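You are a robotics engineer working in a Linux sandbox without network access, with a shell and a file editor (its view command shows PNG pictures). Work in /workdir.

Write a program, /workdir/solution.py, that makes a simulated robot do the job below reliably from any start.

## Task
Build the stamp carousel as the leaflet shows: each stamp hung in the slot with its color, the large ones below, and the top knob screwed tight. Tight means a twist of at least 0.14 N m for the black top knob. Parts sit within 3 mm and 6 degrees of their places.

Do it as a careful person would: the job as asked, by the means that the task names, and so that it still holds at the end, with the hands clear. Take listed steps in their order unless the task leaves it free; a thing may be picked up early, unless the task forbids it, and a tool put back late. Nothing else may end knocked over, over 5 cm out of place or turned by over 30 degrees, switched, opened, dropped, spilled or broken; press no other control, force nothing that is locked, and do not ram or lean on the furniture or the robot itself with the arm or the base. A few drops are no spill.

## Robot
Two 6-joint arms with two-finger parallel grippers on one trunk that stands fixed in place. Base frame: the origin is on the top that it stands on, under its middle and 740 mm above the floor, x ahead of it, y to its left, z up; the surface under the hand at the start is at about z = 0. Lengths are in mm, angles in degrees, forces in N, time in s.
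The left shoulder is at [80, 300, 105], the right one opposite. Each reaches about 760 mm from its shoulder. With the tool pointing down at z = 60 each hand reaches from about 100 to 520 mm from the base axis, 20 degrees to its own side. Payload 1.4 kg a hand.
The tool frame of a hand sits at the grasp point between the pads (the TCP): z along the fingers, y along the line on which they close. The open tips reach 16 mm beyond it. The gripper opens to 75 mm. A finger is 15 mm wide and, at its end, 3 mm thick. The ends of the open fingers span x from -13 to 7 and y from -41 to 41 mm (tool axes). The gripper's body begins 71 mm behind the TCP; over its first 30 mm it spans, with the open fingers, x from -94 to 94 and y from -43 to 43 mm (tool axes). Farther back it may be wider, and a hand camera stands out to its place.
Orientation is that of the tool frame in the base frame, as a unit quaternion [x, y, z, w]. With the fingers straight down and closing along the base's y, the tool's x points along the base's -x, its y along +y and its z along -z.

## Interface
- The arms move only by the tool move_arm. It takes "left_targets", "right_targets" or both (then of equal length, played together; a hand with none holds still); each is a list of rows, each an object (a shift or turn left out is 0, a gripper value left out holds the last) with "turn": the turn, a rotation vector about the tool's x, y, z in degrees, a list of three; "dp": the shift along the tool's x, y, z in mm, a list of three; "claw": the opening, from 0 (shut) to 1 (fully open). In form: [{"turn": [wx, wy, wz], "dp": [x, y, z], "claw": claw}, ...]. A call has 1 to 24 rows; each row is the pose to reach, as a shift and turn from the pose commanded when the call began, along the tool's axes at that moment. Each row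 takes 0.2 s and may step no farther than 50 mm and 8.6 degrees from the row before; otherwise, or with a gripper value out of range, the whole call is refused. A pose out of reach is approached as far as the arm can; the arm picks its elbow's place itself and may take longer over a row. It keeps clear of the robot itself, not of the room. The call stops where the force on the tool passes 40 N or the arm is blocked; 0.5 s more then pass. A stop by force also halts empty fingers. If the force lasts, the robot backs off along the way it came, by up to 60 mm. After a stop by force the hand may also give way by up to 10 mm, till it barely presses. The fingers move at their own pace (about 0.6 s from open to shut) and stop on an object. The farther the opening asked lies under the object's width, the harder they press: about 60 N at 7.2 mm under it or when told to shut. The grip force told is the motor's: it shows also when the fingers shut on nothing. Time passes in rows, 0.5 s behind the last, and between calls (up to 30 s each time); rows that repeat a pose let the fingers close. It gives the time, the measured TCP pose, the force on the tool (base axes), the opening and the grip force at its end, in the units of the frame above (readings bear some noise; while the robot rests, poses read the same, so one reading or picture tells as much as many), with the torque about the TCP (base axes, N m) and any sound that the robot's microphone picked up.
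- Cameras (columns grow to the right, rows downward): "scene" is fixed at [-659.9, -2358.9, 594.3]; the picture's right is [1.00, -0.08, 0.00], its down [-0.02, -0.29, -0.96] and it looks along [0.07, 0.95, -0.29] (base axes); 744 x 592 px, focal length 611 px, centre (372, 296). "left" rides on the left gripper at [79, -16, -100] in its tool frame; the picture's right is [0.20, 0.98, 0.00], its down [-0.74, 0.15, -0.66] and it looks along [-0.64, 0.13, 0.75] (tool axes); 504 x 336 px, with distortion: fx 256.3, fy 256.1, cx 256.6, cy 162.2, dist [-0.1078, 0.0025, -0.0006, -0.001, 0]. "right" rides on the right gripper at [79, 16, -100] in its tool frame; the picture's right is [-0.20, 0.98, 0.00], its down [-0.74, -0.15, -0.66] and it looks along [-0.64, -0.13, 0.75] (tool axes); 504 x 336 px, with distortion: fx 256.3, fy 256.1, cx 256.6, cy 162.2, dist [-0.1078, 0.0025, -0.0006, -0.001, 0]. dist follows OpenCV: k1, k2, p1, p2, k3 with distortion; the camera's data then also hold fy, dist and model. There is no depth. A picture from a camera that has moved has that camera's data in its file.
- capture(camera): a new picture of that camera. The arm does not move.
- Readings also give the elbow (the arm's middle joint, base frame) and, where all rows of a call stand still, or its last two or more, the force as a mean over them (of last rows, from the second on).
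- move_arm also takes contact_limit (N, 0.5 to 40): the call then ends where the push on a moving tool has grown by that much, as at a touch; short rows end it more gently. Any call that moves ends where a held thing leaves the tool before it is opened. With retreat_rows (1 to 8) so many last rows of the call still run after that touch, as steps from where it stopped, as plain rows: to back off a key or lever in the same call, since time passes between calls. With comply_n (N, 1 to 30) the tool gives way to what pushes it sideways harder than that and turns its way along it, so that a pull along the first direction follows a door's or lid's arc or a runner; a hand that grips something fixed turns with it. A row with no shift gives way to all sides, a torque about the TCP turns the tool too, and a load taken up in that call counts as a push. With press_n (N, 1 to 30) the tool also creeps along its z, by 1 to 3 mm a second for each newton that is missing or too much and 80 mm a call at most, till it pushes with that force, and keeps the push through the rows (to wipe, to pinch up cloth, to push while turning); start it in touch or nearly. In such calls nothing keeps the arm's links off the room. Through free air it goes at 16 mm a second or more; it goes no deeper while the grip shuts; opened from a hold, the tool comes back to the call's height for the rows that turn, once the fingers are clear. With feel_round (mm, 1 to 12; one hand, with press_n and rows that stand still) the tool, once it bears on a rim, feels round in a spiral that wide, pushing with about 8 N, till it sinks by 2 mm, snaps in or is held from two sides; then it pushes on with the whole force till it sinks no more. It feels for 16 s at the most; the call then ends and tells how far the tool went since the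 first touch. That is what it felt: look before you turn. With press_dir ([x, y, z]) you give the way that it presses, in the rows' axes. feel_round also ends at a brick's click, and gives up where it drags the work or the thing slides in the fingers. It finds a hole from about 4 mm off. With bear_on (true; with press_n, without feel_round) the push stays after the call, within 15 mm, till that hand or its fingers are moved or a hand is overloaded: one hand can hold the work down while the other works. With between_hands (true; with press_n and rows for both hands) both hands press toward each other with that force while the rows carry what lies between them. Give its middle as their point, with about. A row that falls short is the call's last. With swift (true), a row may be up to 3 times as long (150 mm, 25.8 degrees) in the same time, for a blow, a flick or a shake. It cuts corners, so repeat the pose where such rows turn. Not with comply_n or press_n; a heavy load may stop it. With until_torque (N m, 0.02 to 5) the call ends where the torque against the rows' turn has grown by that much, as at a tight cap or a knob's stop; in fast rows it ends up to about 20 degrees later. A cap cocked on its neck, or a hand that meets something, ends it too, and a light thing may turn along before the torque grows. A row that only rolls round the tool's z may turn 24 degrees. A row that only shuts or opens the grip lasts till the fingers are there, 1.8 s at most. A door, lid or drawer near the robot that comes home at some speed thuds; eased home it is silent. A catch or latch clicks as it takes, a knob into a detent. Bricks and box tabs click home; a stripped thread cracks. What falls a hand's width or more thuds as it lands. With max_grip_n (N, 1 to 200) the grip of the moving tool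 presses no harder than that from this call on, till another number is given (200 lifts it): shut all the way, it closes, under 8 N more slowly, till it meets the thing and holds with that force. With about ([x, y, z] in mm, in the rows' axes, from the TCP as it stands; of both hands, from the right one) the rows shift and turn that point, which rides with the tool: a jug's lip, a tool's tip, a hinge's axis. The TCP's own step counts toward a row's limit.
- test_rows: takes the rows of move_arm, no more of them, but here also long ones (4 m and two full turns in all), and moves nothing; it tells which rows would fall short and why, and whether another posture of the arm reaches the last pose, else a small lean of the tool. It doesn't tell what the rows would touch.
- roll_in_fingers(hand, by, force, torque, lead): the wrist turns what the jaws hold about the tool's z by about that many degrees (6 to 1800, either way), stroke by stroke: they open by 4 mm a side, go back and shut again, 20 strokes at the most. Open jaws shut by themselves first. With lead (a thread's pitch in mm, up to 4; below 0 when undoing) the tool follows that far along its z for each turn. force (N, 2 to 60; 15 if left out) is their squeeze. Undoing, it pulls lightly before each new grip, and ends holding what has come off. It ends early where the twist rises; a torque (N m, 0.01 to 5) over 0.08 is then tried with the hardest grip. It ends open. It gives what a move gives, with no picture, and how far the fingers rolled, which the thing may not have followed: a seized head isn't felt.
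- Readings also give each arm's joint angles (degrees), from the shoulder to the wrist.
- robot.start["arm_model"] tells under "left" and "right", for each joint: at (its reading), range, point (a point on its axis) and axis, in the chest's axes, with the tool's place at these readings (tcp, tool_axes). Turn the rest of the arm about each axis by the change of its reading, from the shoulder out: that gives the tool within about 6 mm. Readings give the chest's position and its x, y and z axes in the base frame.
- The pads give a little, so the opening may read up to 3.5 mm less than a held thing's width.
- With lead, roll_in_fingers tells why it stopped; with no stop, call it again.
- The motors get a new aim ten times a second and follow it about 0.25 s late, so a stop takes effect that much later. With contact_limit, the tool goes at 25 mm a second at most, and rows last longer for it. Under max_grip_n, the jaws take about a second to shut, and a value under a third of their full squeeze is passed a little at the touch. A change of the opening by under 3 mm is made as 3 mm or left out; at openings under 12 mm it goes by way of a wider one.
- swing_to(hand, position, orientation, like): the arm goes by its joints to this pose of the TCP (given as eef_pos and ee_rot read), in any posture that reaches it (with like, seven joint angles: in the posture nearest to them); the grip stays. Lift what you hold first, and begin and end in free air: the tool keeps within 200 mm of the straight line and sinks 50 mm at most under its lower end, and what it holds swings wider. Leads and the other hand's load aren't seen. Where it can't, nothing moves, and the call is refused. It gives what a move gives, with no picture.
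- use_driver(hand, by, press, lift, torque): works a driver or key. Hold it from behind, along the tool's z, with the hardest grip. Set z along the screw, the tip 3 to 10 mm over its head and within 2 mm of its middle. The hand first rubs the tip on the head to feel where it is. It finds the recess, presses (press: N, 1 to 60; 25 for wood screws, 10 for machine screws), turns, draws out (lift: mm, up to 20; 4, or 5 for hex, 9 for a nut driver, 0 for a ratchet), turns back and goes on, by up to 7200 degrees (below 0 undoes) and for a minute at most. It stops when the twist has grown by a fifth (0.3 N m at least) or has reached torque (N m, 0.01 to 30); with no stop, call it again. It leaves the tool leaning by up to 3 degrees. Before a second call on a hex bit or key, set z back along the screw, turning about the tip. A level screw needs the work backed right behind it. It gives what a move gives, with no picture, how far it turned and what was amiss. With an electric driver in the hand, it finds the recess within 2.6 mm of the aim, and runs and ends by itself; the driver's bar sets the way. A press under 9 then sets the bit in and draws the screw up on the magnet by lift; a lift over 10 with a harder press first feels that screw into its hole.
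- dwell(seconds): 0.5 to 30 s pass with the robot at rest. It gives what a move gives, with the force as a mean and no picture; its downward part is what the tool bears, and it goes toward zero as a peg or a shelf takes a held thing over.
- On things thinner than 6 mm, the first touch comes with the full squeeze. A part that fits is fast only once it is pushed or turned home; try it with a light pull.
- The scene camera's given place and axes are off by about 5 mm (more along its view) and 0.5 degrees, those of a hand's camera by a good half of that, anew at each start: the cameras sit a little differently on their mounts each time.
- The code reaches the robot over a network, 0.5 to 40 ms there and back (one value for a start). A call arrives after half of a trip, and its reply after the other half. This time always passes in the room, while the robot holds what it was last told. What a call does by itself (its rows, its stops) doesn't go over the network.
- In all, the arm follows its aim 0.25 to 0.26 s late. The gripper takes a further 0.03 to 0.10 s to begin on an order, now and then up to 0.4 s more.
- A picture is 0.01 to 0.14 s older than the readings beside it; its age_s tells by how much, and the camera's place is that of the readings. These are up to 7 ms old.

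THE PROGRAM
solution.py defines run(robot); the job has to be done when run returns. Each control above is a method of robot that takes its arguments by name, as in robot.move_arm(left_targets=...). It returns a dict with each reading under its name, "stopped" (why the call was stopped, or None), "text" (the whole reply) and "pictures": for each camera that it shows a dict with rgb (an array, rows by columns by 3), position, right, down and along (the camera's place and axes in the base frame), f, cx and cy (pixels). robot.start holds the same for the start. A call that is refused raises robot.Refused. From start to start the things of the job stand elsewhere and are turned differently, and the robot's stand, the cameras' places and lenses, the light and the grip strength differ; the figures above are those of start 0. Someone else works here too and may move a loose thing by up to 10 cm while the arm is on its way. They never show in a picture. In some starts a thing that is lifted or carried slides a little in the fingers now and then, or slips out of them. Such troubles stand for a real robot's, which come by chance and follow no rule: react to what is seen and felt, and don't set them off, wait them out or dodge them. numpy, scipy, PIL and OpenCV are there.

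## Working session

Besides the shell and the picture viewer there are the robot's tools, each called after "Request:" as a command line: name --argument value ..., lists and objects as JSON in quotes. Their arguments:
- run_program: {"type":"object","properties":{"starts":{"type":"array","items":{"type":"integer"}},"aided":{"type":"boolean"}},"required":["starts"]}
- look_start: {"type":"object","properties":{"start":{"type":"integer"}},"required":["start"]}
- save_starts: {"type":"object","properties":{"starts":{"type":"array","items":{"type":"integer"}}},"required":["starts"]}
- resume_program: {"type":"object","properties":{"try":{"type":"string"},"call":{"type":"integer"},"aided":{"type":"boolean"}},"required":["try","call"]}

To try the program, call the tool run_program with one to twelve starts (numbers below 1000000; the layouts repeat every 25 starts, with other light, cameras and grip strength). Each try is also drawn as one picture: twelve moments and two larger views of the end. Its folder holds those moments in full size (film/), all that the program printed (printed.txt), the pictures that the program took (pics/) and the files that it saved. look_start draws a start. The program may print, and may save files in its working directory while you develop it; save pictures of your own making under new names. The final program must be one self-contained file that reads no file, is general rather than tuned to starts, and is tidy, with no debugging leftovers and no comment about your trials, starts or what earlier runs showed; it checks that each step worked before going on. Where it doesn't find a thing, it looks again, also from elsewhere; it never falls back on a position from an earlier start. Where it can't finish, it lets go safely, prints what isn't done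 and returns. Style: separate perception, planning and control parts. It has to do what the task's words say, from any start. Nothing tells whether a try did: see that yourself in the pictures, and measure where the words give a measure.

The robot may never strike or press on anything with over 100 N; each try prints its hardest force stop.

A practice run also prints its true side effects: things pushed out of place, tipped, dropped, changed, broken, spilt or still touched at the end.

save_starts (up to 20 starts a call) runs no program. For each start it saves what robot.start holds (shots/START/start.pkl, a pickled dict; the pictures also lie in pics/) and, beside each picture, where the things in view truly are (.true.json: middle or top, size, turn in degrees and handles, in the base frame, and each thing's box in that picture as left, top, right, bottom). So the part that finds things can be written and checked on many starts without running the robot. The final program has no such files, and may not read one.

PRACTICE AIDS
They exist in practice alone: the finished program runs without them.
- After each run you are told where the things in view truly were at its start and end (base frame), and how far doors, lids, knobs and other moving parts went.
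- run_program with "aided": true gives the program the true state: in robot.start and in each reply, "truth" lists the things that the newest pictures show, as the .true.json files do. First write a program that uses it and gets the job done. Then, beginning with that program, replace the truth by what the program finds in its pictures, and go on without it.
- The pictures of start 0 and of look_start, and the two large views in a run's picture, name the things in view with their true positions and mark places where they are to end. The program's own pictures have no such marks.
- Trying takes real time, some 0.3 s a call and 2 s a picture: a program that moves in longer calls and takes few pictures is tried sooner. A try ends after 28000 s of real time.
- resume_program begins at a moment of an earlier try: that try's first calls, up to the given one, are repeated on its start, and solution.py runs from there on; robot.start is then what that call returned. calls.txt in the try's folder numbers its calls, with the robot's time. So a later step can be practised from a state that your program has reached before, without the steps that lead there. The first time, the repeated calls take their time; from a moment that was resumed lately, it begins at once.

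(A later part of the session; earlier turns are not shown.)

View /workdir/runs/091_start949/film.png

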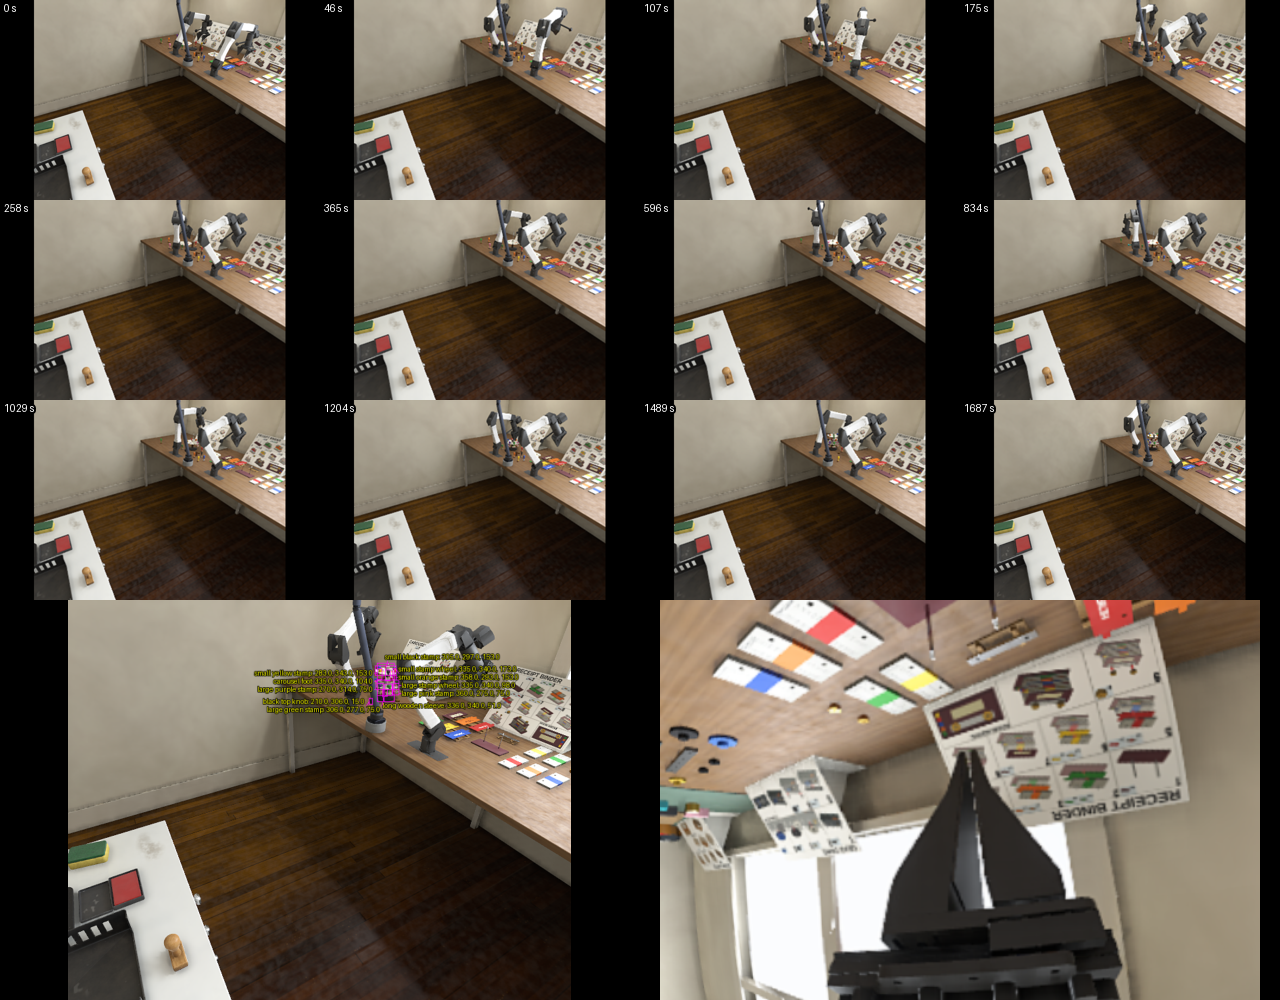

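```bash
cd /workdir && ls runs/091_start949 && cat runs/091_start949/printed.txt | cut -c1-300 && grep -n -i "left the tool" runs/091_start949/calls.txt | cut -c1-300; tail -90 runs/091_start949/calls.txt | cut -c1-170
```

```text
calls.txt
film
film.png
pics
printed.txt
solution.py
Trying again: the large yellow stamp is not where it was.
Trying again: the fingers did not get round the large yellow stamp.
Trying again: stopped in row 6 (left hand): the held thing left the tool; the commanded pose is now the measured one.
Trying again: stopped in row 6 (left hand): the held thing left the tool; the commanded pose is now the measured one.
Trying again: stopped in row 6 (left hand): the held thing left the tool; the commanded pose is now the measured one.
Trying again: no hand can do the next step.
Trying again: no hand can do the next step.
Stopping: the collar could not be fitted.
Not done: knob not fitted, collar not fitted, knob not tight.
693 1506.7 s capture
694 1510.3 s move_arm
695 1510.3 s capture
696 1512.7 s move_arm
697 1513.4 s move_arm
698 1514.9 s move_arm
699 1515.9 s move_arm
700 1519.6 s move_arm
701 1519.6 s capture
702 1522.1 s move_arm
703 1523.7 s move_arm
704 1529.0 s move_arm
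705 1529.0 s capture
706 1532.1 s move_arm
707 1533.7 s move_arm
708 1537.8 s move_arm
709 1543.2 s move_arm
710 1548.5 s move_arm
711 1551.4 s move_arm
712 1551.4 s capture
713 1556.4 s move_arm
714 1556.4 s capture
715 1559.3 s move_arm
716 1560.3 s move_arm
717 1561.8 s move_arm
718 1561.8 s capture
719 1563.0 s move_arm
720 1564.2 s move_arm
721 1569.5 s move_arm
722 1572.4 s move_arm
723 1572.4 s capture
724 1572.7 s test_rows
725 1575.6 s move_arm
726 1577.7 s move_arm
727 1579.4 s move_arm
728 1579.4 s capture
729 1583.8 s move_arm
730 1586.7 s move_arm
731 1586.7 s capture
732 1590.7 s move_arm
733 1590.7 s capture
734 1593.2 s move_arm
735 1594.2 s move_arm
736 1595.7 s move_arm
737 1596.6 s move_arm
738 1599.8 s move_arm
739 1599.8 s capture
740 1601.2 s move_arm
741 1601.2 s capture
742 1602.6 s move_arm
743 1602.6 s capture
744 1606.5 s move_arm
745 1606.5 s capture
746 1608.1 s move_arm
747 1608.1 s capture
748 1610.1 s move_arm
749 1614.3 s move_arm
750 1616.2 s move_arm
751 1616.2 s capture
752 1616.4 s test_rows
753 1620.3 s move_arm
754 1622.2 s move_arm
755 1624.2 s move_arm
756 1624.2 s capture
757 1626.2 s move_arm
758 1626.9 s swing_to
759 1628.0 s move_arm
760 1629.0 s move_arm
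761 1633.1 s move_arm
762 1633.1 s capture
763 1635.5 s move_arm
764 1635.5 s capture
765 1638.0 s move_arm
766 1643.3 s move_arm
767 1648.6 s move_arm
768 1648.6 s capture
769 1652.3 s move_arm
770 1657.6 s move_arm
771 1658.3 s swing_to
772 1662.6 s move_arm
773 1662.6 s capture
774 1666.0 s move_arm
775 1666.0 s capture
776 1667.9 s move_arm
777 1667.9 s capture
778 1677.4 s move_arm
779 1678.2 s swing_to
780 1681.7 s move_arm
781 1681.7 s capture
782 1686.9 s move_arm
```

```bash
cd /workdir && wc -l src/* && cat src/m_job.py
```

```text
   120 src/a_geometry.py
   148 src/b_arm.py
   172 src/c_parts.py
   207 src/d_view.py
    87 src/e_map.py
   174 src/f_find.py
   350 src/f_scene.py
   202 src/g_space.py
   534 src/h_plan.py
   189 src/k_control.py
   422 src/l_skills.py
   228 src/m_job.py
  2833 total


# ======================================================================================
# The job
# ======================================================================================

class Unfinished(Exception):
    """The job cannot go on."""


class Job(Fitter):
    LOOSE_KINDS = [kind for kind in SHAPES if kind not in WHEELS and kind != "foot"]

    def __init__(self, robot):
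        super().__init__(robot)
        self.lenses = {hand: self.look(arm, robot.start) for hand, arm in self.arms.items()}
        self.focus = None

    @property
    def stretch(self):
        """The range of y in which the kit may lie."""
        return self.scene.pose[1, 3] + np.array([-450, 560]) if self.scene.one("foot") else (-700, 1100)

    def raise_hands(self):
        for arm in self.arms.values():
            arm.synchronize()
            place = arm.pose[:3, 3]
            arm.slide(tool_pose([*place[:2], 265], heading(place - arm.model.base[:3, 3]), 33), speed=25, end="roughly")

    def look_over(self, hand, points, need, most):
        """Pictures from above that show the points as often as is needed, and the need that is left."""
        space, views = self.planner.space(hand, floor=POST_TOP + 7), []
        chosen, need = choose_lookouts(space, self.lenses[hand], points, need, most)
        for joints in chosen:
            with suppress(Trouble):
                views.append(self.look_from(hand, space.model.tool(joints)))
        return views, need

    def look_round(self, views):
        """Adds pictures of the whole table from above, and finds the wheels and the foot on the way."""
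        points = table_grid((20, 545), (-700, 1100), 26).reshape(-1, 3) + 20 * UP
        reach = {hand: np.linalg.norm(points - arm_base(hand)[:3, 3], axis=1) for hand in SIDES}
        needs = {hand: np.where(points[:, 1] * side > -60, 2.5, 1.0) * (reach[hand] > 70) * (reach[hand] < 740)
                 for hand, side in SIDES.items()}
        for hand in list(SIDES) * 3:
            need, (low, high) = needs[hand], self.stretch
            need *= (points[:, 1] > low) & (points[:, 1] < high)
            wheels = [wheel.centre for wheel in self.scene.parts if wheel.kind in WHEELS and wheel.resting]
            if hand not in self.planner.hands:
                need += sum(4.0 * (np.linalg.norm(points - wheel, axis=1) < 90) for wheel in wheels)
            new, needs[hand] = self.look_over(hand, points, need, 6)
            views += new
            self.scene.find_wheels(new)
            self.scene.discover(views, ["foot"], self.stretch, 0.66)

    def find_missing(self, views):
        """Finds the parts in these pictures, with a close look wherever one may be."""
        visited = []
        for attempt in range(9):
            leads = self.scene.discover(views, self.LOOSE_KINDS, self.stretch, 0.7)
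            leads = [lead for lead in leads if all(np.linalg.norm(lead - old) > 45 for old in visited)]
            if not self.scene.missing() or not leads:
                break
            visited.append(leads[0])
            for side in range(2):
                with suppress(Trouble):
                    views.append(self.look_closely(leads[0] + 30 * UP))
                    self.scene.review(views[-1])
        self.scene.discover(views, self.LOOSE_KINDS, self.stretch, 0.58)

    def survey(self, views):
        for attempt in range(2):
            self.look_round(views)
            if self.scene.one("foot"):
                self.find_missing(views)
            if not self.scene.missing():
                break
        if not all(self.scene.one(kind) for kind in ("foot", *WHEELS)):
            raise Unfinished("the foot and both wheels were not all found")
        self.scene.read_colors(views)

    def begin(self):
        """Maps the table. The foot is found once more at the end, in all pictures and with both arms calibrated."""
        views = list(self.lenses.values())
        self.scene.find_wheels(views)
        self.raise_hands()
        self.survey(views)
        self.scene.refind(views, self.scene.one("foot"), 40, 0.8)

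    def read_label(self, stamp):
        stamp.inspected += 1
        view = self.look_closely(stamp.pose[:3, 3] + 12 * UP, stamp.pose[:3, 1])
        self.confirm(view, stamp)

    def search(self, part):
        """Looks for a lost part around the place where it was last known: from above, closely, then everywhere."""
        centre, views = part.pose[:3, 3] * [1, 1, 0] + 20 * UP, []
        points = centre + table_grid((-150, 151), (-150, 151), 25).reshape(-1, 3)
        for hand in sorted(self.planner.hands, key=lambda hand: gap(arm_base(hand), part.pose)[0]):
            for view in self.look_over(hand, points, 2.5, 3)[0]:
                views.append(view)
                self.scene.review(view)
            if self.scene.refind(views, part, 220, 0.7):
                return
        lead = [np.r_[place.pose[:2, 3], 20] for score, place in self.scene.whereabouts(views, part, 220)[:1] if score > 0.5]
        for spot in lead * 2 + [centre] * 2 + list(centre + circle(110, count=5)):
            with suppress(Trouble):
                views.append(self.look_closely(spot))
                self.scene.review(views[-1])
                if self.scene.refind(views[-2:], part, 240, 0.66):
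                    return
        self.look_round(views)
        if not self.scene.refind(views, part, 500, 0.66):
            part.abandoned = True
            raise Trouble(f"the {part} was not found")

    def advance(self, parts, plan):
        """Does the next thing that one of these parts needs; plan chooses among those on the table."""
        for held in filter(None, map(self.scene.held_by, self.arms.values())):
            step = plan([held]) if held in parts and not held.askew else Step(np.inf)
            return self.perform(step if step.cost < np.inf else self.planner.clear_away([held]))
        for part in parts:
            self.focus = part
            if part.lost:
                return self.search(part)
            if part.lying:
                parts, plan = [part], plan if part.kind == "collar" else self.planner.clear_away
                break
            if not part.resting:
                return self.perform(self.planner.reseat(part)) if part.kind in STAMPS else self.inspect(part)
            if part.kind in STAMPS and part.label < 7 and part.inspected < 3:
                return self.read_label(part)
        step = plan(parts)
        if step.cost == np.inf:
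            step = self.planner.make_way(parts[0])
        if parts[0].lying and step.part in (None, parts[0]):
            step = self.planner.push(parts[0]) or step
        parts[0].abandoned = step.cost == np.inf
        return self.perform(step)

    def perform(self, step):
        if step.cost == np.inf:
            raise Trouble("no hand can do the next step")
        self.focus = step.part
        {"take": self.take, "push": self.push, "table": self.leave, "post": self.thread, "slot": self.hang,
         "turn": self.turn}[step.action](step)

    def persist(self, pending, act, patience):
        """Acts on the parts that pending lists until there are none, and tries again after trouble.
        A part that keeps giving trouble waits until the others have had their turn."""
        troubles = []
        for attempt in range(5 * patience):
            parts = [part for part in pending() if not part.abandoned]
            parts = [part for part in parts if troubles.count(part) < 6] or parts
            if not parts or len(troubles) > patience:
                return
            try:
                act(parts)
            except Trouble as trouble:
                print(f"Trying again: {trouble}.")
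                troubles.append(self.focus)
                self.planner.shun(trouble.weight)
                for arm in self.arms.values():
                    self.notice_loss(arm)

    def make_room(self):
        """Moves what stands too near the post, before the large wheel comes over it."""
        def pending():
            return [part for part in self.scene.parts if not part.fitted and part.kind != "large wheel"
                    and (not part.resting or self.planner.in_the_way(part))]

        self.persist(pending, lambda parts: self.advance(parts[:1], self.planner.clear_away), 16)

    def look_along_rim(self, kind):
        """Checks each hanging stamp that can be seen from the side once more, now that it has its neighbors."""
        hung = [stamp for stamp in self.scene.all_of(kind) if stamp.fitted]
        for stamp in sorted(hung, key=lambda stamp: self.planner.slot_heading(stamp) % 360):
            with suppress(Trouble):
                self.check_hung(self.look_from(*self.planner.side_look(stamp)), stamp)

    def fit(self, kind, plan):
        def pending():
            return [part for part in self.scene.all_of(kind) if not part.fitted]

        self.persist(pending, lambda parts: self.advance(parts, plan), 12 + 2 * COUNTS[kind])
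        if kind in self.scene.missing():
            self.survey([])
        if kind in STAMPS:
            self.look_along_rim(kind)
        for part in pending():
            part.abandoned = False
        self.persist(pending, lambda parts: self.advance(parts, plan), 14)
        if kind in SEATS and (pending() or kind in self.scene.missing()):
            raise Unfinished(f"the {kind} could not be fitted")

    def build(self):
        self.begin()
        for kind in SEATS:
            if kind == "large wheel":
                self.make_room()
            self.fit(kind, self.planner.thread)
            if kind in CARRIES:
                self.fit(CARRIES[kind], self.planner.hang)
        knob = self.scene.one("knob")
        self.persist(lambda: [knob] * (not knob.tight),
                     lambda parts: self.tighten(knob) if knob.fitted else self.advance(parts, self.planner.thread), 12)

    def finish(self):
        """Puts down what is still held, clears the hands, and tells what is not done."""
        for arm in self.arms.values():
            self.persist(lambda: [part for part in [self.scene.held_by(arm)] if part],
                         lambda parts: self.leave(self.planner.clear_away(parts)), 3)
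        for arm in self.arms.values():
            with suppress(Trouble):
                self.park(arm)
        undone = [f"{part} not fitted" for part in self.scene.parts if not part.fitted]
        undone += [f"{kind} not found" for kind in self.scene.missing()]
        undone += ["knob not tight"] * (not any(part.tight for part in self.scene.parts))
        print("Not done: " + ", ".join(undone) + "." if undone else "The carousel is built and its knob is tight.")


def run(robot):
    job = Job(robot)
    try:
        job.build()
    except (Unfinished, Trouble) as reason:
        print(f"Stopping: {reason}.")
    job.finish()
```

```bash
cd /workdir && cat src/h_plan.py
```

```text
# ======================================================================================
# Planning: which hand takes which part, how, and where it takes it
# ======================================================================================

class Trouble(Exception):
    """A step did not work; the caller may try again. weight tells how much that speaks against the same way."""

    weight = 1


def raised(tools, height, floor, opening=0.0):
    """The tools raised by this height, or by more if their fingertips would not clear the floor."""
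    lowest = apply(tools, np.vstack(finger_hulls(opening)))[..., 2].min(-1)
    return shifted(tools, np.maximum(height, floor + 1.5 - lowest)[..., None] * UP)


@dataclass
class Grip:
    """How a kind of part is held. The point pad of the tool meets its axis at that height, with the
    fingertips above floor. Then its width, the squeeze (N) and its weight (kg). For a long reach with a
    flat tool, it may be held by slack higher and nearer to the fingertips, so that the gripper clears the table."""
    pad: tuple
    height: float
    floor: float
    width: float
    force: float
    weight: float
    slack: float = 0.0

    @property
    def opening(self):
        return self.width + 21

    @property
    def narrow_opening(self):
        return self.width + 13

    @property
    def slacks(self):
        return self.slack * (TILTS > 50)

    @property
    def grasps(self):
        """The tool in the part's frame, for each of the headings and tilts."""
        tools = tool_pose(np.zeros(3), HEADINGS[:, None], TILTS) @ frame(position=-np.outer(self.slacks, UP) - self.pad)
        return raised(tools, self.height + self.slacks, self.floor)


GRIPS = {"large stamp": Grip((1, 0, 9), 55, 44.6, 21.6, 20, 0.015),
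         "small stamp": Grip((1, 0, 9), 49, 38.6, 17.6, 20, 0.01),
         "long sleeve": Grip((0, 0, 6), 54, 0, 20.5, 25, 0.015),
         "short sleeve": Grip((0, 0, 6), 32, 0, 20.5, 25, 0.01),
         "large wheel": Grip((0, 0, 7), 22, PLATE_TOP, 22, 40, 0.07, 4.5),
         "small wheel": Grip((0, 0, 7), 22, PLATE_TOP, 22, 40, 0.05, 4.5),
         "collar": Grip((3, 0, 13), 5, 0, 25.2, 25, 0.037),
         "knob": Grip((0, 0, 1), 21, 0, 28.3, 40, 0.02)}
HEADINGS = np.arange(0, 360, 10.0)
TILTS = np.array([-45, -30, -15, 0, 12, 25, 33, 40, 46, 52, 60.0])
SIDE_TILTS = np.array([-42, -38, -34, -30, -15, 0, 15, 28, 33, 38, 42.0])
SKEWS, LEANS = (0, -12, 12, -24, 24), (0, -9, 9, -17, 17)
HANDY_TILTS = np.where((TILTS >= 0) & (TILTS < 45), ((TILTS - 25) / 18) ** 2, np.inf)
# Straight ways up from the table: their slant, their rise and their cost.
WAYS = ((0, 74, 0), (-0.6, 74, 0.6), (0.6, 74, 0.6), (-1.3, 74, 1.3), (0.6, 32, 2), (-0.6, 32, 2), (1.8, 24, 2.5))
DOWN_AND_UP = abs(np.linspace(-1, 1, 9))
# At its slot, a stamp is led from that far out and up (hover) by the mouth to over the end.
SLOT_HOVER, SLOT_MOUTH, SLOT_END = (56, 40), 37.0, (-0.8, 4)
# A stamp that leads the wheel round bears on it lightly, so that the others do not rattle.
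SLOT_LEAD = (3, -2)
ROUTE_FLOOR, POST_HOVER, TURN_STEP = 64.0, POST_TOP + 14, 15
CAROUSEL_RADIUS, NEIGHBOURHOOD = 96.0, 140.0
PUSH_LENGTH, PUSH_OPENING, PUSH_TILTS = 80.0, 14.0, (10, 22, 34, 44, 54, 62)
FINISHED = [turned("", (88, 40), (88, 107)).points, turned("", (71, 120), (71, 182)).points]


def side_grasps(kind, rest, skews=(0,), leans=(0,)):
    """The tool in the frame of a part that has toppled: its middle, and nothing wider, is between the
    fingertips. The jaws may be skewed about the vertical and lean about the part's length."""
    shape, grip, pad = SHAPES[kind], GRIPS[kind], np.array([1, 0, 11])
    headings, middle = np.arange(0, 360, 180 if lean_of(rest) < 135 else 45), apply(rest, [shape.middle * UP])[0, 2]
    tools = tool_pose(np.zeros(3), headings[:, None], SIDE_TILTS).reshape(-1, 1, 1, 4, 4) @ frame(position=-pad)
    tools = frame(rot(2, np.reshape(skews, (-1, 1))) @ rot(0, leans)) @ tools
    tools = raised(tools.reshape(-1, 4, 4), middle, 0, grip.opening)
    x, y, z = np.moveaxis(apply(inverse(tools) @ rest, shape.cloud), -1, 0)
    inside = (z < FINGER[-1, 0]) & (x < FINGER_EDGE) & (x > np.interp(z, FINGER[:, 0], FINGER[:, 1]))
    sound = (np.max(abs(y) * inside, 1) < grip.width / 2 + 4.5) & (apply(tools, [pad])[:, 0, 2] < middle + 4)
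    return inverse(rest) @ tools[sound]


def spun(grasps, rest=np.eye(4)):
    """A row of these grasps for each heading to which a part that rests in this way may be turned."""
    return inverse(rest) @ standing(0, 0, 0, HEADINGS[:, None]) @ rest @ grasps


def first_row(costs):
    return np.where(HEADINGS[:, None] == 0, costs, np.inf)


def lifted(tools, slant, rise):
    """The tools risen, and moved along the gap between their jaws by slant for each mm of that."""
    along = unit(np.cross(tools[..., :3, 1], UP))
    return shifted(tools, np.asarray(rise)[..., None] * (UP + slant * along))


def aimed_tools(point, headings, tilts, distances):
    """The tool pointing at a point from each of these headings, tilts and distances."""
    tools = tool_pose(point, np.reshape(headings, (-1, 1, 1)), np.reshape(tilts, (-1, 1)))
    return (tools @ standing(0, 0, np.negative(distances))).reshape(-1, 4, 4)


def hover_over(part):
    """The rise from the table at which the fingertips pass over a part."""
    return (np.concatenate(part.hulls)[:, 2].max() + 12) * UP


def neck_play(wheel):
    """How far a stamp is raised in its slot for the plate to be in the middle of its neck."""
    return (STAMPS[CARRIES[wheel]][3] - FLARE_TOP - PLATE_TOP) / 2


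@dataclass
class Step:
    """One thing to do with a part: to "take" or "push" it, to bring it to the "table", the "post" or its
    "slot", or to "turn" the wheel by it. pose is where it is or is to go, way one of WAYS."""
    cost: float
    action: str = ""
    hand: str = ""
    part: Part = None
    grasp: np.ndarray = None
    pose: np.ndarray = None
    way: int = 0
    angle: float = 0.0


def cheapest(steps):
    return min(steps, key=lambda step: step.cost, default=Step(np.inf))


def least(costs):
    return np.unravel_index(np.argmin(costs), costs.shape)


@dataclass
class Hold:
    """The ways in which a hand can take a part; or how it holds it, turned to each heading."""
    hand: str
    part: Part
    grasps: np.ndarray
    costs: np.ndarray
    ways: np.ndarray = None

    def step(self, later, action, **where):
        """The first step of the best way, given what each grasp will cost later on."""
        index = least(self.costs + later)
        cost = (self.costs + later)[index]
        if self.ways is None:
            return Step(cost, action, self.hand, self.part, self.grasps[0, 0], **where)
        return Step(cost, "take", self.hand, self.part, self.grasps[index], self.part.pose, self.ways[index])


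class Planner:
    """Chooses steps by their costs, which grow as a pose gets cramped or awkward."""

    SWITCH, REPEAT, TURN, BLIND, OBLIQUE, RELAY, PUSH = 0.4, 1.2, 1.5, 2.0, 2.0, 4.5, 8.0

    def __init__(self, scene, arms):
        self.scene, self.arms = scene, arms
        self.first_spread = [arm.pose[1, 3] for arm in arms.values()]
        self.shunned, self.last, self.wanted = [], (None, None), None

    @property
    def hands(self):
        return [hand for hand, arm in self.arms.items() if self.scene.map.knows(arm.model)]

    @property
    def bench(self):
        if not self.scene.one("foot"):
            spread = self.first_spread + [part.pose[1, 3] for part in self.scene.parts]
            return Bench((min(spread) - 140, max(spread) + 140))
        x, y = self.scene.pose[:2, 3]
        return Bench((y - 900, y + 635), x + 210, y + 265, y + OTHER_WORK)

    def space(self, hand, ignore=(), more=(), floor=0.0, other_joints=None):
        """The room of a hand among the parts, the robot's own pieces and more hulls."""
        other = self.arms[OTHER[hand]]
        points, tool = other.model.links(parked(other.hand) if other_joints is None else other_joints)
        foot = np.vstack([apply(arm_base(other.hand), box([0], (-60, 0, 60), [34])), np.linspace(*points[:2], 5)[:2]])
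        body = np.vstack([balls(foot, 50), arm_balls(points),
                          balls(apply(tool, [[-44, 0, -90], [-10, 0, -20], [87, 0, -110]]), 60)])
        columns = [(x, y, radius, z - radius, z + radius) for x, y, z, radius in body]
        hulls = [hull for part in self.scene.parts if part not in ignore and not part.lost for hull in part.hulls]
        return Space(self.arms[hand].model, columns + [column(hull) for hull in [*hulls, *more]], self.bench, floor)

    def shun(self, weight=1):
        """Makes the pose that a hand last went to costly, so that the next try is a different one."""
        self.shunned += [self.last] * weight

    def penalties(self, hand, tools):
        added = np.zeros(tools.shape[:-2])
        for pose in (pose for which, pose in self.shunned if which == hand):
            near = np.linalg.norm(tools[..., :2, 3] - pose[:2, 3], axis=-1) < 70
            added += 1.5 * near * (np.sum(tools[..., :3, :3] * pose[:3, :3], (-1, -2)) > 1 + 2 * np.cos(22 * RAD))
        return added

    def table_costs(self, hand, part, pose, grasps, built=False, without=None):
        """The cost of each grasp for taking a part at this pose or leaving it there, and the number
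        of its way up. With built, the carousel counts as finished."""
        space = self.space(hand, [part, without], [apply(self.scene.pose, hull) for hull in FINISHED] * built)
        opening, tools, load = GRIPS[part.kind].opening, pose @ grasps, apply(pose, part.shape.cloud)
        space.bench.other_work = min(space.bench.other_work, load[:, 1].min() - 25)
        level = abs(tools[..., 2, 1]) < (0.33 if lean_of(pose) > 45 else 0.15)
        below = np.full(level.shape, np.inf)
        below[level] = space.costs(tools[level][:, None], opening)
        room = min(8, space.around(balls(load[None], 0))[0] - 1)
        costs, ways = np.full(below.shape, np.inf), np.zeros(below.shape, int)
        for number, (slant, rise, extra) in enumerate(WAYS):
            open_ = costs > below + extra + 0.3
            start = tools[open_][:, None]
            poses = lifted(start, slant, rise * np.array([0.3, 0.65, 1]))
            cost = np.maximum(below[open_], space.costs(poses, opening)) + extra
            cost += self.BLIND * space.model.hides(space.model.joints(poses[:, 1]), load.mean(0))
            carried = load + (poses - start)[..., None, :3, 3]
            cost[space.around(balls(carried.reshape(len(cost), 3 * len(load), 3), 0)) < room] = np.inf
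            ways[open_] = np.where(cost < costs[open_], number, ways[open_])
            costs[open_] = np.minimum(cost, costs[open_])
        return costs + self.penalties(hand, tools) + 4 * np.maximum(tools[..., 2, 0], 0) ** 2, ways

    def post_costs(self, hand, part, grasps):
        """The cost of each grasp for putting a part on the post, and the height at which to let go."""
        seat = SEATS[part.kind]
        heights = np.linspace(POST_HOVER, seat, int((POST_HOVER - seat) / 14) + 2)
        tools = (self.scene.pose @ standing(0, 0, heights))[:, None, None] @ grasps
        costs = np.maximum.accumulate(self.space(hand, [part]).costs(tools[..., None, :, :], GRIPS[part.kind].opening))
        costs += np.where((heights < POST_TOP - 40) | (heights == seat), (heights - seat) / 9, np.inf)[:, None, None]
        lowest, costs = heights[costs.argmin(0)], costs.min(0) + self.penalties(hand, tools[0])
        if part.kind == "knob":
            costs = np.max([np.roll(costs, shift, 0) for shift in range(7)], 0)
        return costs, lowest

    def slot_costs(self, hand, wheel, angle, grasps):
        """The cost of each grasp for hanging a stamp in the slot that points to this heading."""
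        kind, slots = wheel.kind, len(wheel.dots)
        shape, turned = SHAPES[CARRIES[kind]], self.scene.pose @ standing(0, 0, SEATS[kind], angle)
        hulls = [apply(turned @ slot_pose(kind, slot * 360 / slots), hull)
                 for slot in (-2, -1, 1, 2) for hull in shape.bulk[::3]]
        hulls += [apply(turned, wheel.shape.bulk[0]), apply(turned, wheel.shape.bulk[1] - 13 * UP)]
        own = [part for part in self.scene.all_of(CARRIES[kind]) if not part.resting]
        space = self.space(hand, [wheel, *own], hulls)
        way = turned @ slot_pose(kind, 0, *np.transpose([SLOT_HOVER, (SLOT_MOUTH, neck_play(kind)), (0, 0), (0, 28)]))
        tools = way @ grasps[..., None, :, :]
        costs = space.costs(tools, GRIPS[CARRIES[kind]].narrow_opening) + self.penalties(hand, tools[..., 2, :, :])
        return costs + self.sight_costs(tools[..., 2, :, :] @ space.model.mount, apply(way[2], [shape.middle * UP])[0])

    def has_passage(self, hand, wheel, angle, room=7.0):
        """Whether a stamp has this much room to come into the slot that points to this heading."""
        kind, play = wheel.kind, neck_play(wheel.kind)
        own = [part for part in self.scene.all_of(CARRIES[kind]) if not part.resting]
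        way = slot_pose(kind, 0, *np.transpose([SLOT_HOVER, (SLOT_MOUTH, play), (24, play), (12, play)]))
        points = apply(self.scene.pose @ standing(0, 0, SEATS[kind], angle) @ way, SHAPES[CARRIES[kind]].cloud)
        return bool(self.space(hand, [wheel, *own]).around(balls(points, 0)).min() > room)

    def sight_costs(self, cameras, head):
        """How badly each camera pose shows a hanging stamp: too flat, too steep, or from behind the post."""
        rays, post = unit(cameras[..., :3, 3] - head), self.scene.pose[:3, 3] - head
        slope = ((np.arcsin(rays[..., 2]) / RAD - 33) / 16) ** 2
        return np.where(slope < 4, slope, np.inf) + 4 * np.clip(1 - abs(wrap(heading(rays) - heading(post))) / 40, 0, 1)

    def holds(self, parts):
        """The one way in which a part is held now, or else the ways to take any of these."""
        for hand, arm in self.arms.items():
            part = self.scene.held_by(arm)
            if part:
                return [Hold(hand, part, spun(inverse(part.place.offset)), first_row(0))]
        return self.takes(parts)

    def takes(self, parts, **changes):
        holds = []
        for hand, part in itertools.product(self.hands, parts):
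            grasps = side_grasps(part.kind, part.place.rest, SKEWS, LEANS) if part.lying else GRIPS[part.kind].grasps
            costs, ways = self.table_costs(hand, part, part.pose, grasps, **changes)
            if part.lying:
                oblique = np.round(abs(grasps[:, 2, 1]) + abs((part.pose @ grasps)[:, 2, 1]), 2)
                best = np.argsort(costs + 10 * oblique + 99 * (oblique > 0))[:24]
                costs += 10 * oblique + self.OBLIQUE * (oblique > 0)
                grasps, costs, ways = spun(grasps[best]), first_row(costs[best]), ways[None, best]
            else:
                costs += GRIPS[part.kind].slacks
            repeats = sum(np.isclose(grasps[..., 2, 0], grasp[2, 0]) for which, grasp in part.taken if which == hand)
< truncated lines 290-298 >
        rooms = [np.linalg.norm(spots[:, :2] - centre, axis=1) - radius for centre, radius in areas]
        rooms += [other.distance(spots) - NEIGHBOURHOOD * (other is self.wanted)
                  for other in self.scene.parts if other is not part and other.resting]
        room = np.minimum(np.min(rooms, 0), self.bench.room(*spots.T)) - (55 if lying else part.shape.radius)
        merit = np.where(room > 12, np.minimum(room, 55), -np.inf)
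        for hand in hands:
            merit -= 0.2 * np.maximum(abs(np.linalg.norm(spots - self.arms[hand].model.base[:3, 3], axis=1) - 330), 70)
        chosen = []
        while len(chosen) < 7 and merit.max() > -np.inf:
            chosen.append(spots[merit.argmax()])
            merit[np.linalg.norm(spots - chosen[-1], axis=1) < 60] = -np.inf
        return chosen

    def relay(self, hold, later, rest=np.eye(4)):
        """The best way by a place on the table; later has, for each hand, the cost of each grasp from there."""
        part, lying, steps = hold.part, lean_of(rest) > 45, []
        grasps = spun(side_grasps(part.kind, rest), rest) if lying else GRIPS[part.kind].grasps
        for taker in (hand for hand in later if later[hand].min() < np.inf):
            for spot in self.free_spots(part, {hold.hand, taker}, lying):
                leaving, ways = self.table_costs(hold.hand, part, standing(*spot) @ rest, spun(hold.grasps[0], rest))
                taking = self.table_costs(taker, part, standing(*spot) @ rest, grasps, built=True)[0]
                for shift, yaw in enumerate(HEADINGS):
                    onward = (np.roll(taking, -shift, 0) + later[taker]).min() + self.RELAY
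                    steps.append(hold.step(np.roll(leaving, -shift, 0) + onward, "table",
                                           pose=standing(*spot, yaw) @ rest, way=ways[shift, 0]))
        return cheapest(steps)

    def lay_down(self, hold):
        """The best way by a place where a part lies so that it can be taken again and stood up."""
        part, steps = hold.part, []
        for rest in rests_of(part.kind)[2:]:
            grasps, later = spun(side_grasps(part.kind, rest)), {}
            for hand in self.hands:
                costs = [self.table_costs(hand, part, standing(*spot), grasps)[0] for spot in self.free_spots(part, [hand])]
                later[hand] = first_row(self.RELAY + np.min(costs + [np.full(grasps.shape[:2], np.inf)], (0, 1)))
            steps.append(self.relay(hold, later, rest))
        return cheapest(steps)

    def in_the_way(self, part):
        """Whether the carousel would touch a part, or make it too hard to take."""
        distance = part.distance(self.scene.pose[:3, 3])
        return distance < CAROUSEL_RADIUS or (distance < 2 * CAROUSEL_RADIUS and all(
            hold.costs.min() > 2.7 for hold in self.takes([part], built=True)))

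    def clear_away(self, parts):
        """The next step toward standing one of the parts where it is out of the carousel's way."""
        nearest = min(self.hands, key=lambda hand: gap(self.arms[hand].model.base, self.scene.pose)[0])
        later = {hand: HANDY_TILTS + 2.0 * (hand != nearest) for hand in self.hands}
        holds = self.holds(parts)
        steps = [self.relay(hold, later) for hold in holds]
        if cheapest(steps).cost > 2 * self.RELAY + 1:
            steps += [self.lay_down(hold) for hold in holds if hold.part.lying or hold.ways is None]
        return cheapest(steps)

    def make_way(self, part):
        """The first step toward moving a neighbour that keeps the hands from a part."""
        self.wanted = part
        near = [other for other in self.scene.parts if other.resting and not other.fitted and other is not part
                and part.distance(other.centre) < NEIGHBOURHOOD]
        near.sort(key=lambda other: (not self.takes([part], without=other), part.distance(other.centre)))
        return next((step for other in near if (step := self.clear_away([other])).cost < np.inf), Step(np.inf))

    def taking_cost(self, part, **changes):
        return min((hold.costs.min() for hold in self.takes([part], **changes)), default=np.inf)

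    def push_start(self, hand, part, shift):
        """The cost of pushing a part by this shift, and the pose at which the fingertips come down behind it."""
        points, hover, turn = apply(part.pose, part.shape.cloud), hover_over(part), rot(2, heading(shift))
        middle, places = points.mean(0) * [1, 1, 0], box(np.arange(-58, 0, 7), (-13, 0, 13), [0])
        tips = aimed_tools(middle, HEADINGS[::2], PUSH_TILTS, [FINGER[-1, 0]])[:, None] @ standing(0, 0, 0, HEADINGS[::3])
        starts = shifted(raised(tips.reshape(-1, 1, 4, 4), 0, 1, PUSH_OPENING), places @ turn.T)
        ahead, aside = np.moveaxis((points - middle) @ turn - places[:, None], -1, 0)[:2]
        lead_in = np.where((ahead > 0) & (abs(aside) < 6), ahead, np.inf).min(1)
        costs = 2 * self.penalties(hand, starts) + lead_in / 16 + abs(places[:, 1]) / 6
        touching, clear = self.space(hand, [part]), self.space(hand, [part], points[:, None])
        for space, way in ((touching, [shift / 2]), (touching, [shift, shift + hover]), (clear, [0 * UP, hover / 2, hover])):
            costs[costs < np.inf] += space.costs(shifted(starts[costs < np.inf, None], way), PUSH_OPENING) / 3
        loop = box(np.linspace(0, 1, 6), (0, 1), [0])[:, :2] @ [shift, hover]
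        costs[costs < np.inf] += crowding(clear.model.joints(shifted(starts[costs < np.inf, None], loop)), hand) / 2
        return costs.min(), starts[least(costs)]

    def push(self, part):
        """The best way to push a toppled part on with the fingertips, if it is then much easier to take.
        It may come to lie short of the end of the push, or beyond."""
        points, steps, limit = apply(part.pose, part.shape.cloud), [], self.taking_cost(part) - self.PUSH
        if limit < 0:
            return None
        for hand, shift in itertools.product(self.hands, circle(PUSH_LENGTH, count=12)):
            rooms = self.space(hand, [part]).around(balls(points + np.linspace(0, 1, 5)[:, None, None] * shift, 0))
            if rooms.min() < min(rooms[0], 8) - 1 or points[:, 0].min() + shift[0] < 0:
                continue
            cost, start = self.push_start(hand, part, shift)
            if cost < np.inf:
                short, far = (Part(part.kind, Place(shifted(part.pose, share * shift), part.place.rest))
                              for share in (0.7, 1.4))
                cost += min(self.taking_cost(short, without=part), self.taking_cost(far, without=part) + 8, 20)
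                steps.append(Step(cost - rooms[-1] / 10, "push", hand, part, inverse(part.pose) @ start,
                                  shifted(part.pose, shift)))
        return cheapest(steps) if cheapest(steps).cost < limit else None

    def thread(self, parts):
        """The next step toward putting the one part in this list on the post."""
        part, holds, steps = parts[0], self.holds(parts), []
        for hold in holds:
            costs, heights = self.post_costs(hold.hand, part, hold.grasps)
            best = least(costs)
            steps.append(hold.step(costs.min(0), "post", pose=standing(0, 0, heights[best], HEADINGS[best[0]])))
        if cheapest(steps).cost > self.RELAY + 1:
            later = {hand: self.post_costs(hand, part, GRIPS[part.kind].grasps)[0].min(0) for hand in self.hands}
            steps += [self.relay(hold, later) for hold in holds]
        return cheapest(steps)

    def hang(self, stamps):
        """The next step toward hanging one of these stamps: with the wheel as it stands, after
        turning the wheel, or after standing the stamp elsewhere."""
        wheel, holds = self.scene.wheel_for(stamps[0]), self.holds(stamps)
        usual, count = GRIPS[stamps[0].kind].grasps, 360 // TURN_STEP

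        @functools.cache
        def table(hand, notch):
            angle = yaw_of(wheel.pose) + notch * TURN_STEP
            return self.slot_costs(hand, wheel, angle, usual), 0 if self.has_passage(hand, wheel, angle) else np.inf

        def hanging(hand, stamp, shift):
            return sum(table(hand, (self.notch(wheel, stamp) + shift) % count))

        if holds and holds[0].ways is None:
            hold, angle = holds[0], yaw_of(wheel.pose) + self.notch(wheel, holds[0].part) * TURN_STEP
            steps = [hold.step(self.slot_costs(hold.hand, wheel, angle, hold.grasps), "slot")]
            steps *= self.has_passage(hold.hand, wheel, angle, 4.5)
        else:
            steps = [hold.step(hanging(hold.hand, hold.part, 0), "slot") for hold in holds]
        if cheapest(steps).cost < self.TURN + 1.5:
            return cheapest(steps)
        turns = self.turns(wheel, lambda hand, notch: table(hand, notch % count)[0])
        for hold, (shift, turn) in itertools.product(holds, turns.items()):
            if shift and hold.ways is not None:
                steps.append(replace(turn, cost=turn.cost + (hold.costs + hanging(hold.hand, hold.part, shift)).min()))
        if cheapest(steps).cost > self.RELAY + 2:
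            for hold in holds:
                steps.append(self.relay(hold, {hand: np.min([turn.cost + hanging(hand, hold.part, shift)
                                                             for shift, turn in turns.items()], 0)
                                               for hand in self.hands}))
                if steps[-1].cost < self.RELAY + 4:
                    break
        return cheapest(steps)

    @staticmethod
    def notch(wheel, stamp):
        """The angle of a stamp's slot on the wheel, in steps of turning."""
        return wheel.dots.index(stamp.color) * 360 // len(wheel.dots) // TURN_STEP

    def slot_heading(self, stamp):
        return heading(self.scene.seat_of(stamp)[:3, 3] - self.scene.pose[:3, 3])

    def turns(self, wheel, table):
        """For each number of notches that the wheel can be turned by its stamps: the first step, at the whole cost."""
        count, grasps = 360 // TURN_STEP, GRIPS[CARRIES[wheel.kind]].grasps
        hung = [stamp for stamp in self.scene.all_of(CARRIES[wheel.kind]) if stamp.fitted]
        best, queue = {0: Step(0.0)}, [0]
        while queue:
            shift = queue.pop(0)
            for hand, stamp, sense in itertools.product(self.hands, hung, (-1, 1)):
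                start = self.notch(wheel, stamp) + shift
                costs = table(hand, start)
                for notches in range(sense, 9 * sense, sense):
                    costs = np.maximum(costs, table(hand, start + notches))
                    cost, end = best[shift].cost + self.TURN + 0.5 * costs.min(), (shift + notches) % count
                    if cost < best.get(end, Step(np.inf)).cost - 0.01:
                        best[end] = replace(best[shift], cost=cost) if shift else Step(
                            cost, "turn", hand, stamp, grasps[least(costs)], angle=notches * TURN_STEP)
                        queue.append(end)
        return best

    def reseat(self, stamp):
        """The best way to take hold of a stamp where it hangs."""
        wheel, grasps = self.scene.wheel_for(stamp), GRIPS[stamp.kind].grasps
        tables = {hand: self.slot_costs(hand, wheel, self.slot_heading(stamp), grasps) for hand in self.hands}
        return cheapest(Step(costs.min(), "turn", hand, stamp, grasps[least(costs)]) for hand, costs in tables.items())

    def stroke(self, knob):
        """The best way to turn the knob: the grasp in the post's frame at which a stroke starts, and its angle."""
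        grasps, steps = GRIPS["knob"].grasps, []
        for hand in self.hands:
            tools = self.scene.pose @ standing(0, 0, [SEATS["knob"], POST_HOVER + 12])[None, None] @ grasps[:, :, None]
            costs = self.space(hand, [knob]).costs(tools, GRIPS["knob"].narrow_opening)
            costs += self.penalties(hand, tools[:, :, 0]) + ((TILTS - 36) / 15) ** 2
            for width in range(4, 12):
                worst = np.max([np.roll(costs, shift, 0) for shift in range(width + 1)], 0)
                steps.append(Step(worst.min() - 0.3 * width, "turn", hand, knob, grasps[least(worst)], angle=-10 * width))
        return cheapest(steps)

    def lookout(self, tools, point, room, sight):
        """The best hand and pose of these for a look at a point; sight prices the rays from there to the camera."""
        best = (np.inf, None, None)
        for hand in self.hands:
            model = self.arms[hand].model
            joints = model.joints(tools)
            free = self.space(hand, floor=ROUTE_FLOOR).clearance(joints, SHUT)
            possible = (free > room) & (joint_ease(joints) > 6) & ~model.hides(joints, point)
            costs = np.where(possible, self.penalties(hand, tools), np.inf)
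            costs += sight((tools @ model.mount)[:, :3, 3] - point) + self.SWITCH * (hand != self.last[0])
            costs += np.nan_to_num(abs(joints[:, 4:]) / 160).sum(1)
            best = min(best, (costs.min(), hand, tools[costs.argmin()]), key=lambda option: option[0])
        if best[0] == np.inf:
            raise Trouble("no hand can look there")
        return best[1:]

    def close_look(self, point, facing=None):
        """A hand and the pose of its tool for a close look at the point, if possible along the direction facing."""
        def sight(rays):
            slant = unit(rays)[:, 2] if facing is None else abs(unit(rays) @ facing)
            return abs(np.linalg.norm(rays, axis=1) - 263) / 100 + 3 * abs(slant - 0.8)

        tools = aimed_tools(point, HEADINGS[::2], (-15, 0, 15, 30, 45, 60), (100, 150, 210, 270, 330))
        return self.lookout(tools, point, 18, sight)

    def side_look(self, stamp):
        """A hand and the pose of its tool for a look under the wheel at the block of a hanging stamp."""
        def sight(rays):
            slope = (np.arcsin(unit(rays)[:, 2]) / RAD - 34) / 8
            aside = abs(wrap(heading(rays) - self.slot_heading(stamp))) / 45
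            costs = slope ** 2 + aside ** 2 + np.linalg.norm(rays, axis=1) / 50
            return np.where(aside + 0.5 * np.maximum(slope, 0) < 1.5, costs, np.inf)

        tools = aimed_tools(stamp.centre, HEADINGS, (20, 28, 35, 42, 50), (42, 60, 85))
        return self.lookout(tools, stamp.pose[:3, 3] + 9 * UP, 11, sight)

    def route(self, arm, goal):
        """A clear path of the joints for an arm with what it holds, or None."""
        other, part = self.arms[OTHER[arm.hand]], self.scene.held_by(arm)
        floor = ROUTE_FLOOR if self.scene.one("foot") else POST_TOP + 7
        space = self.space(arm.hand, [part], floor=floor, other_joints=other.joints)
        load = apply(part.place.offset, part.shape.cloud) if part else None
        routes = (find_route(space, arm.joints, goal, arm.opening, load, margin) for margin in (22, 12))
        return next((route for route in routes if route is not None), None)
```

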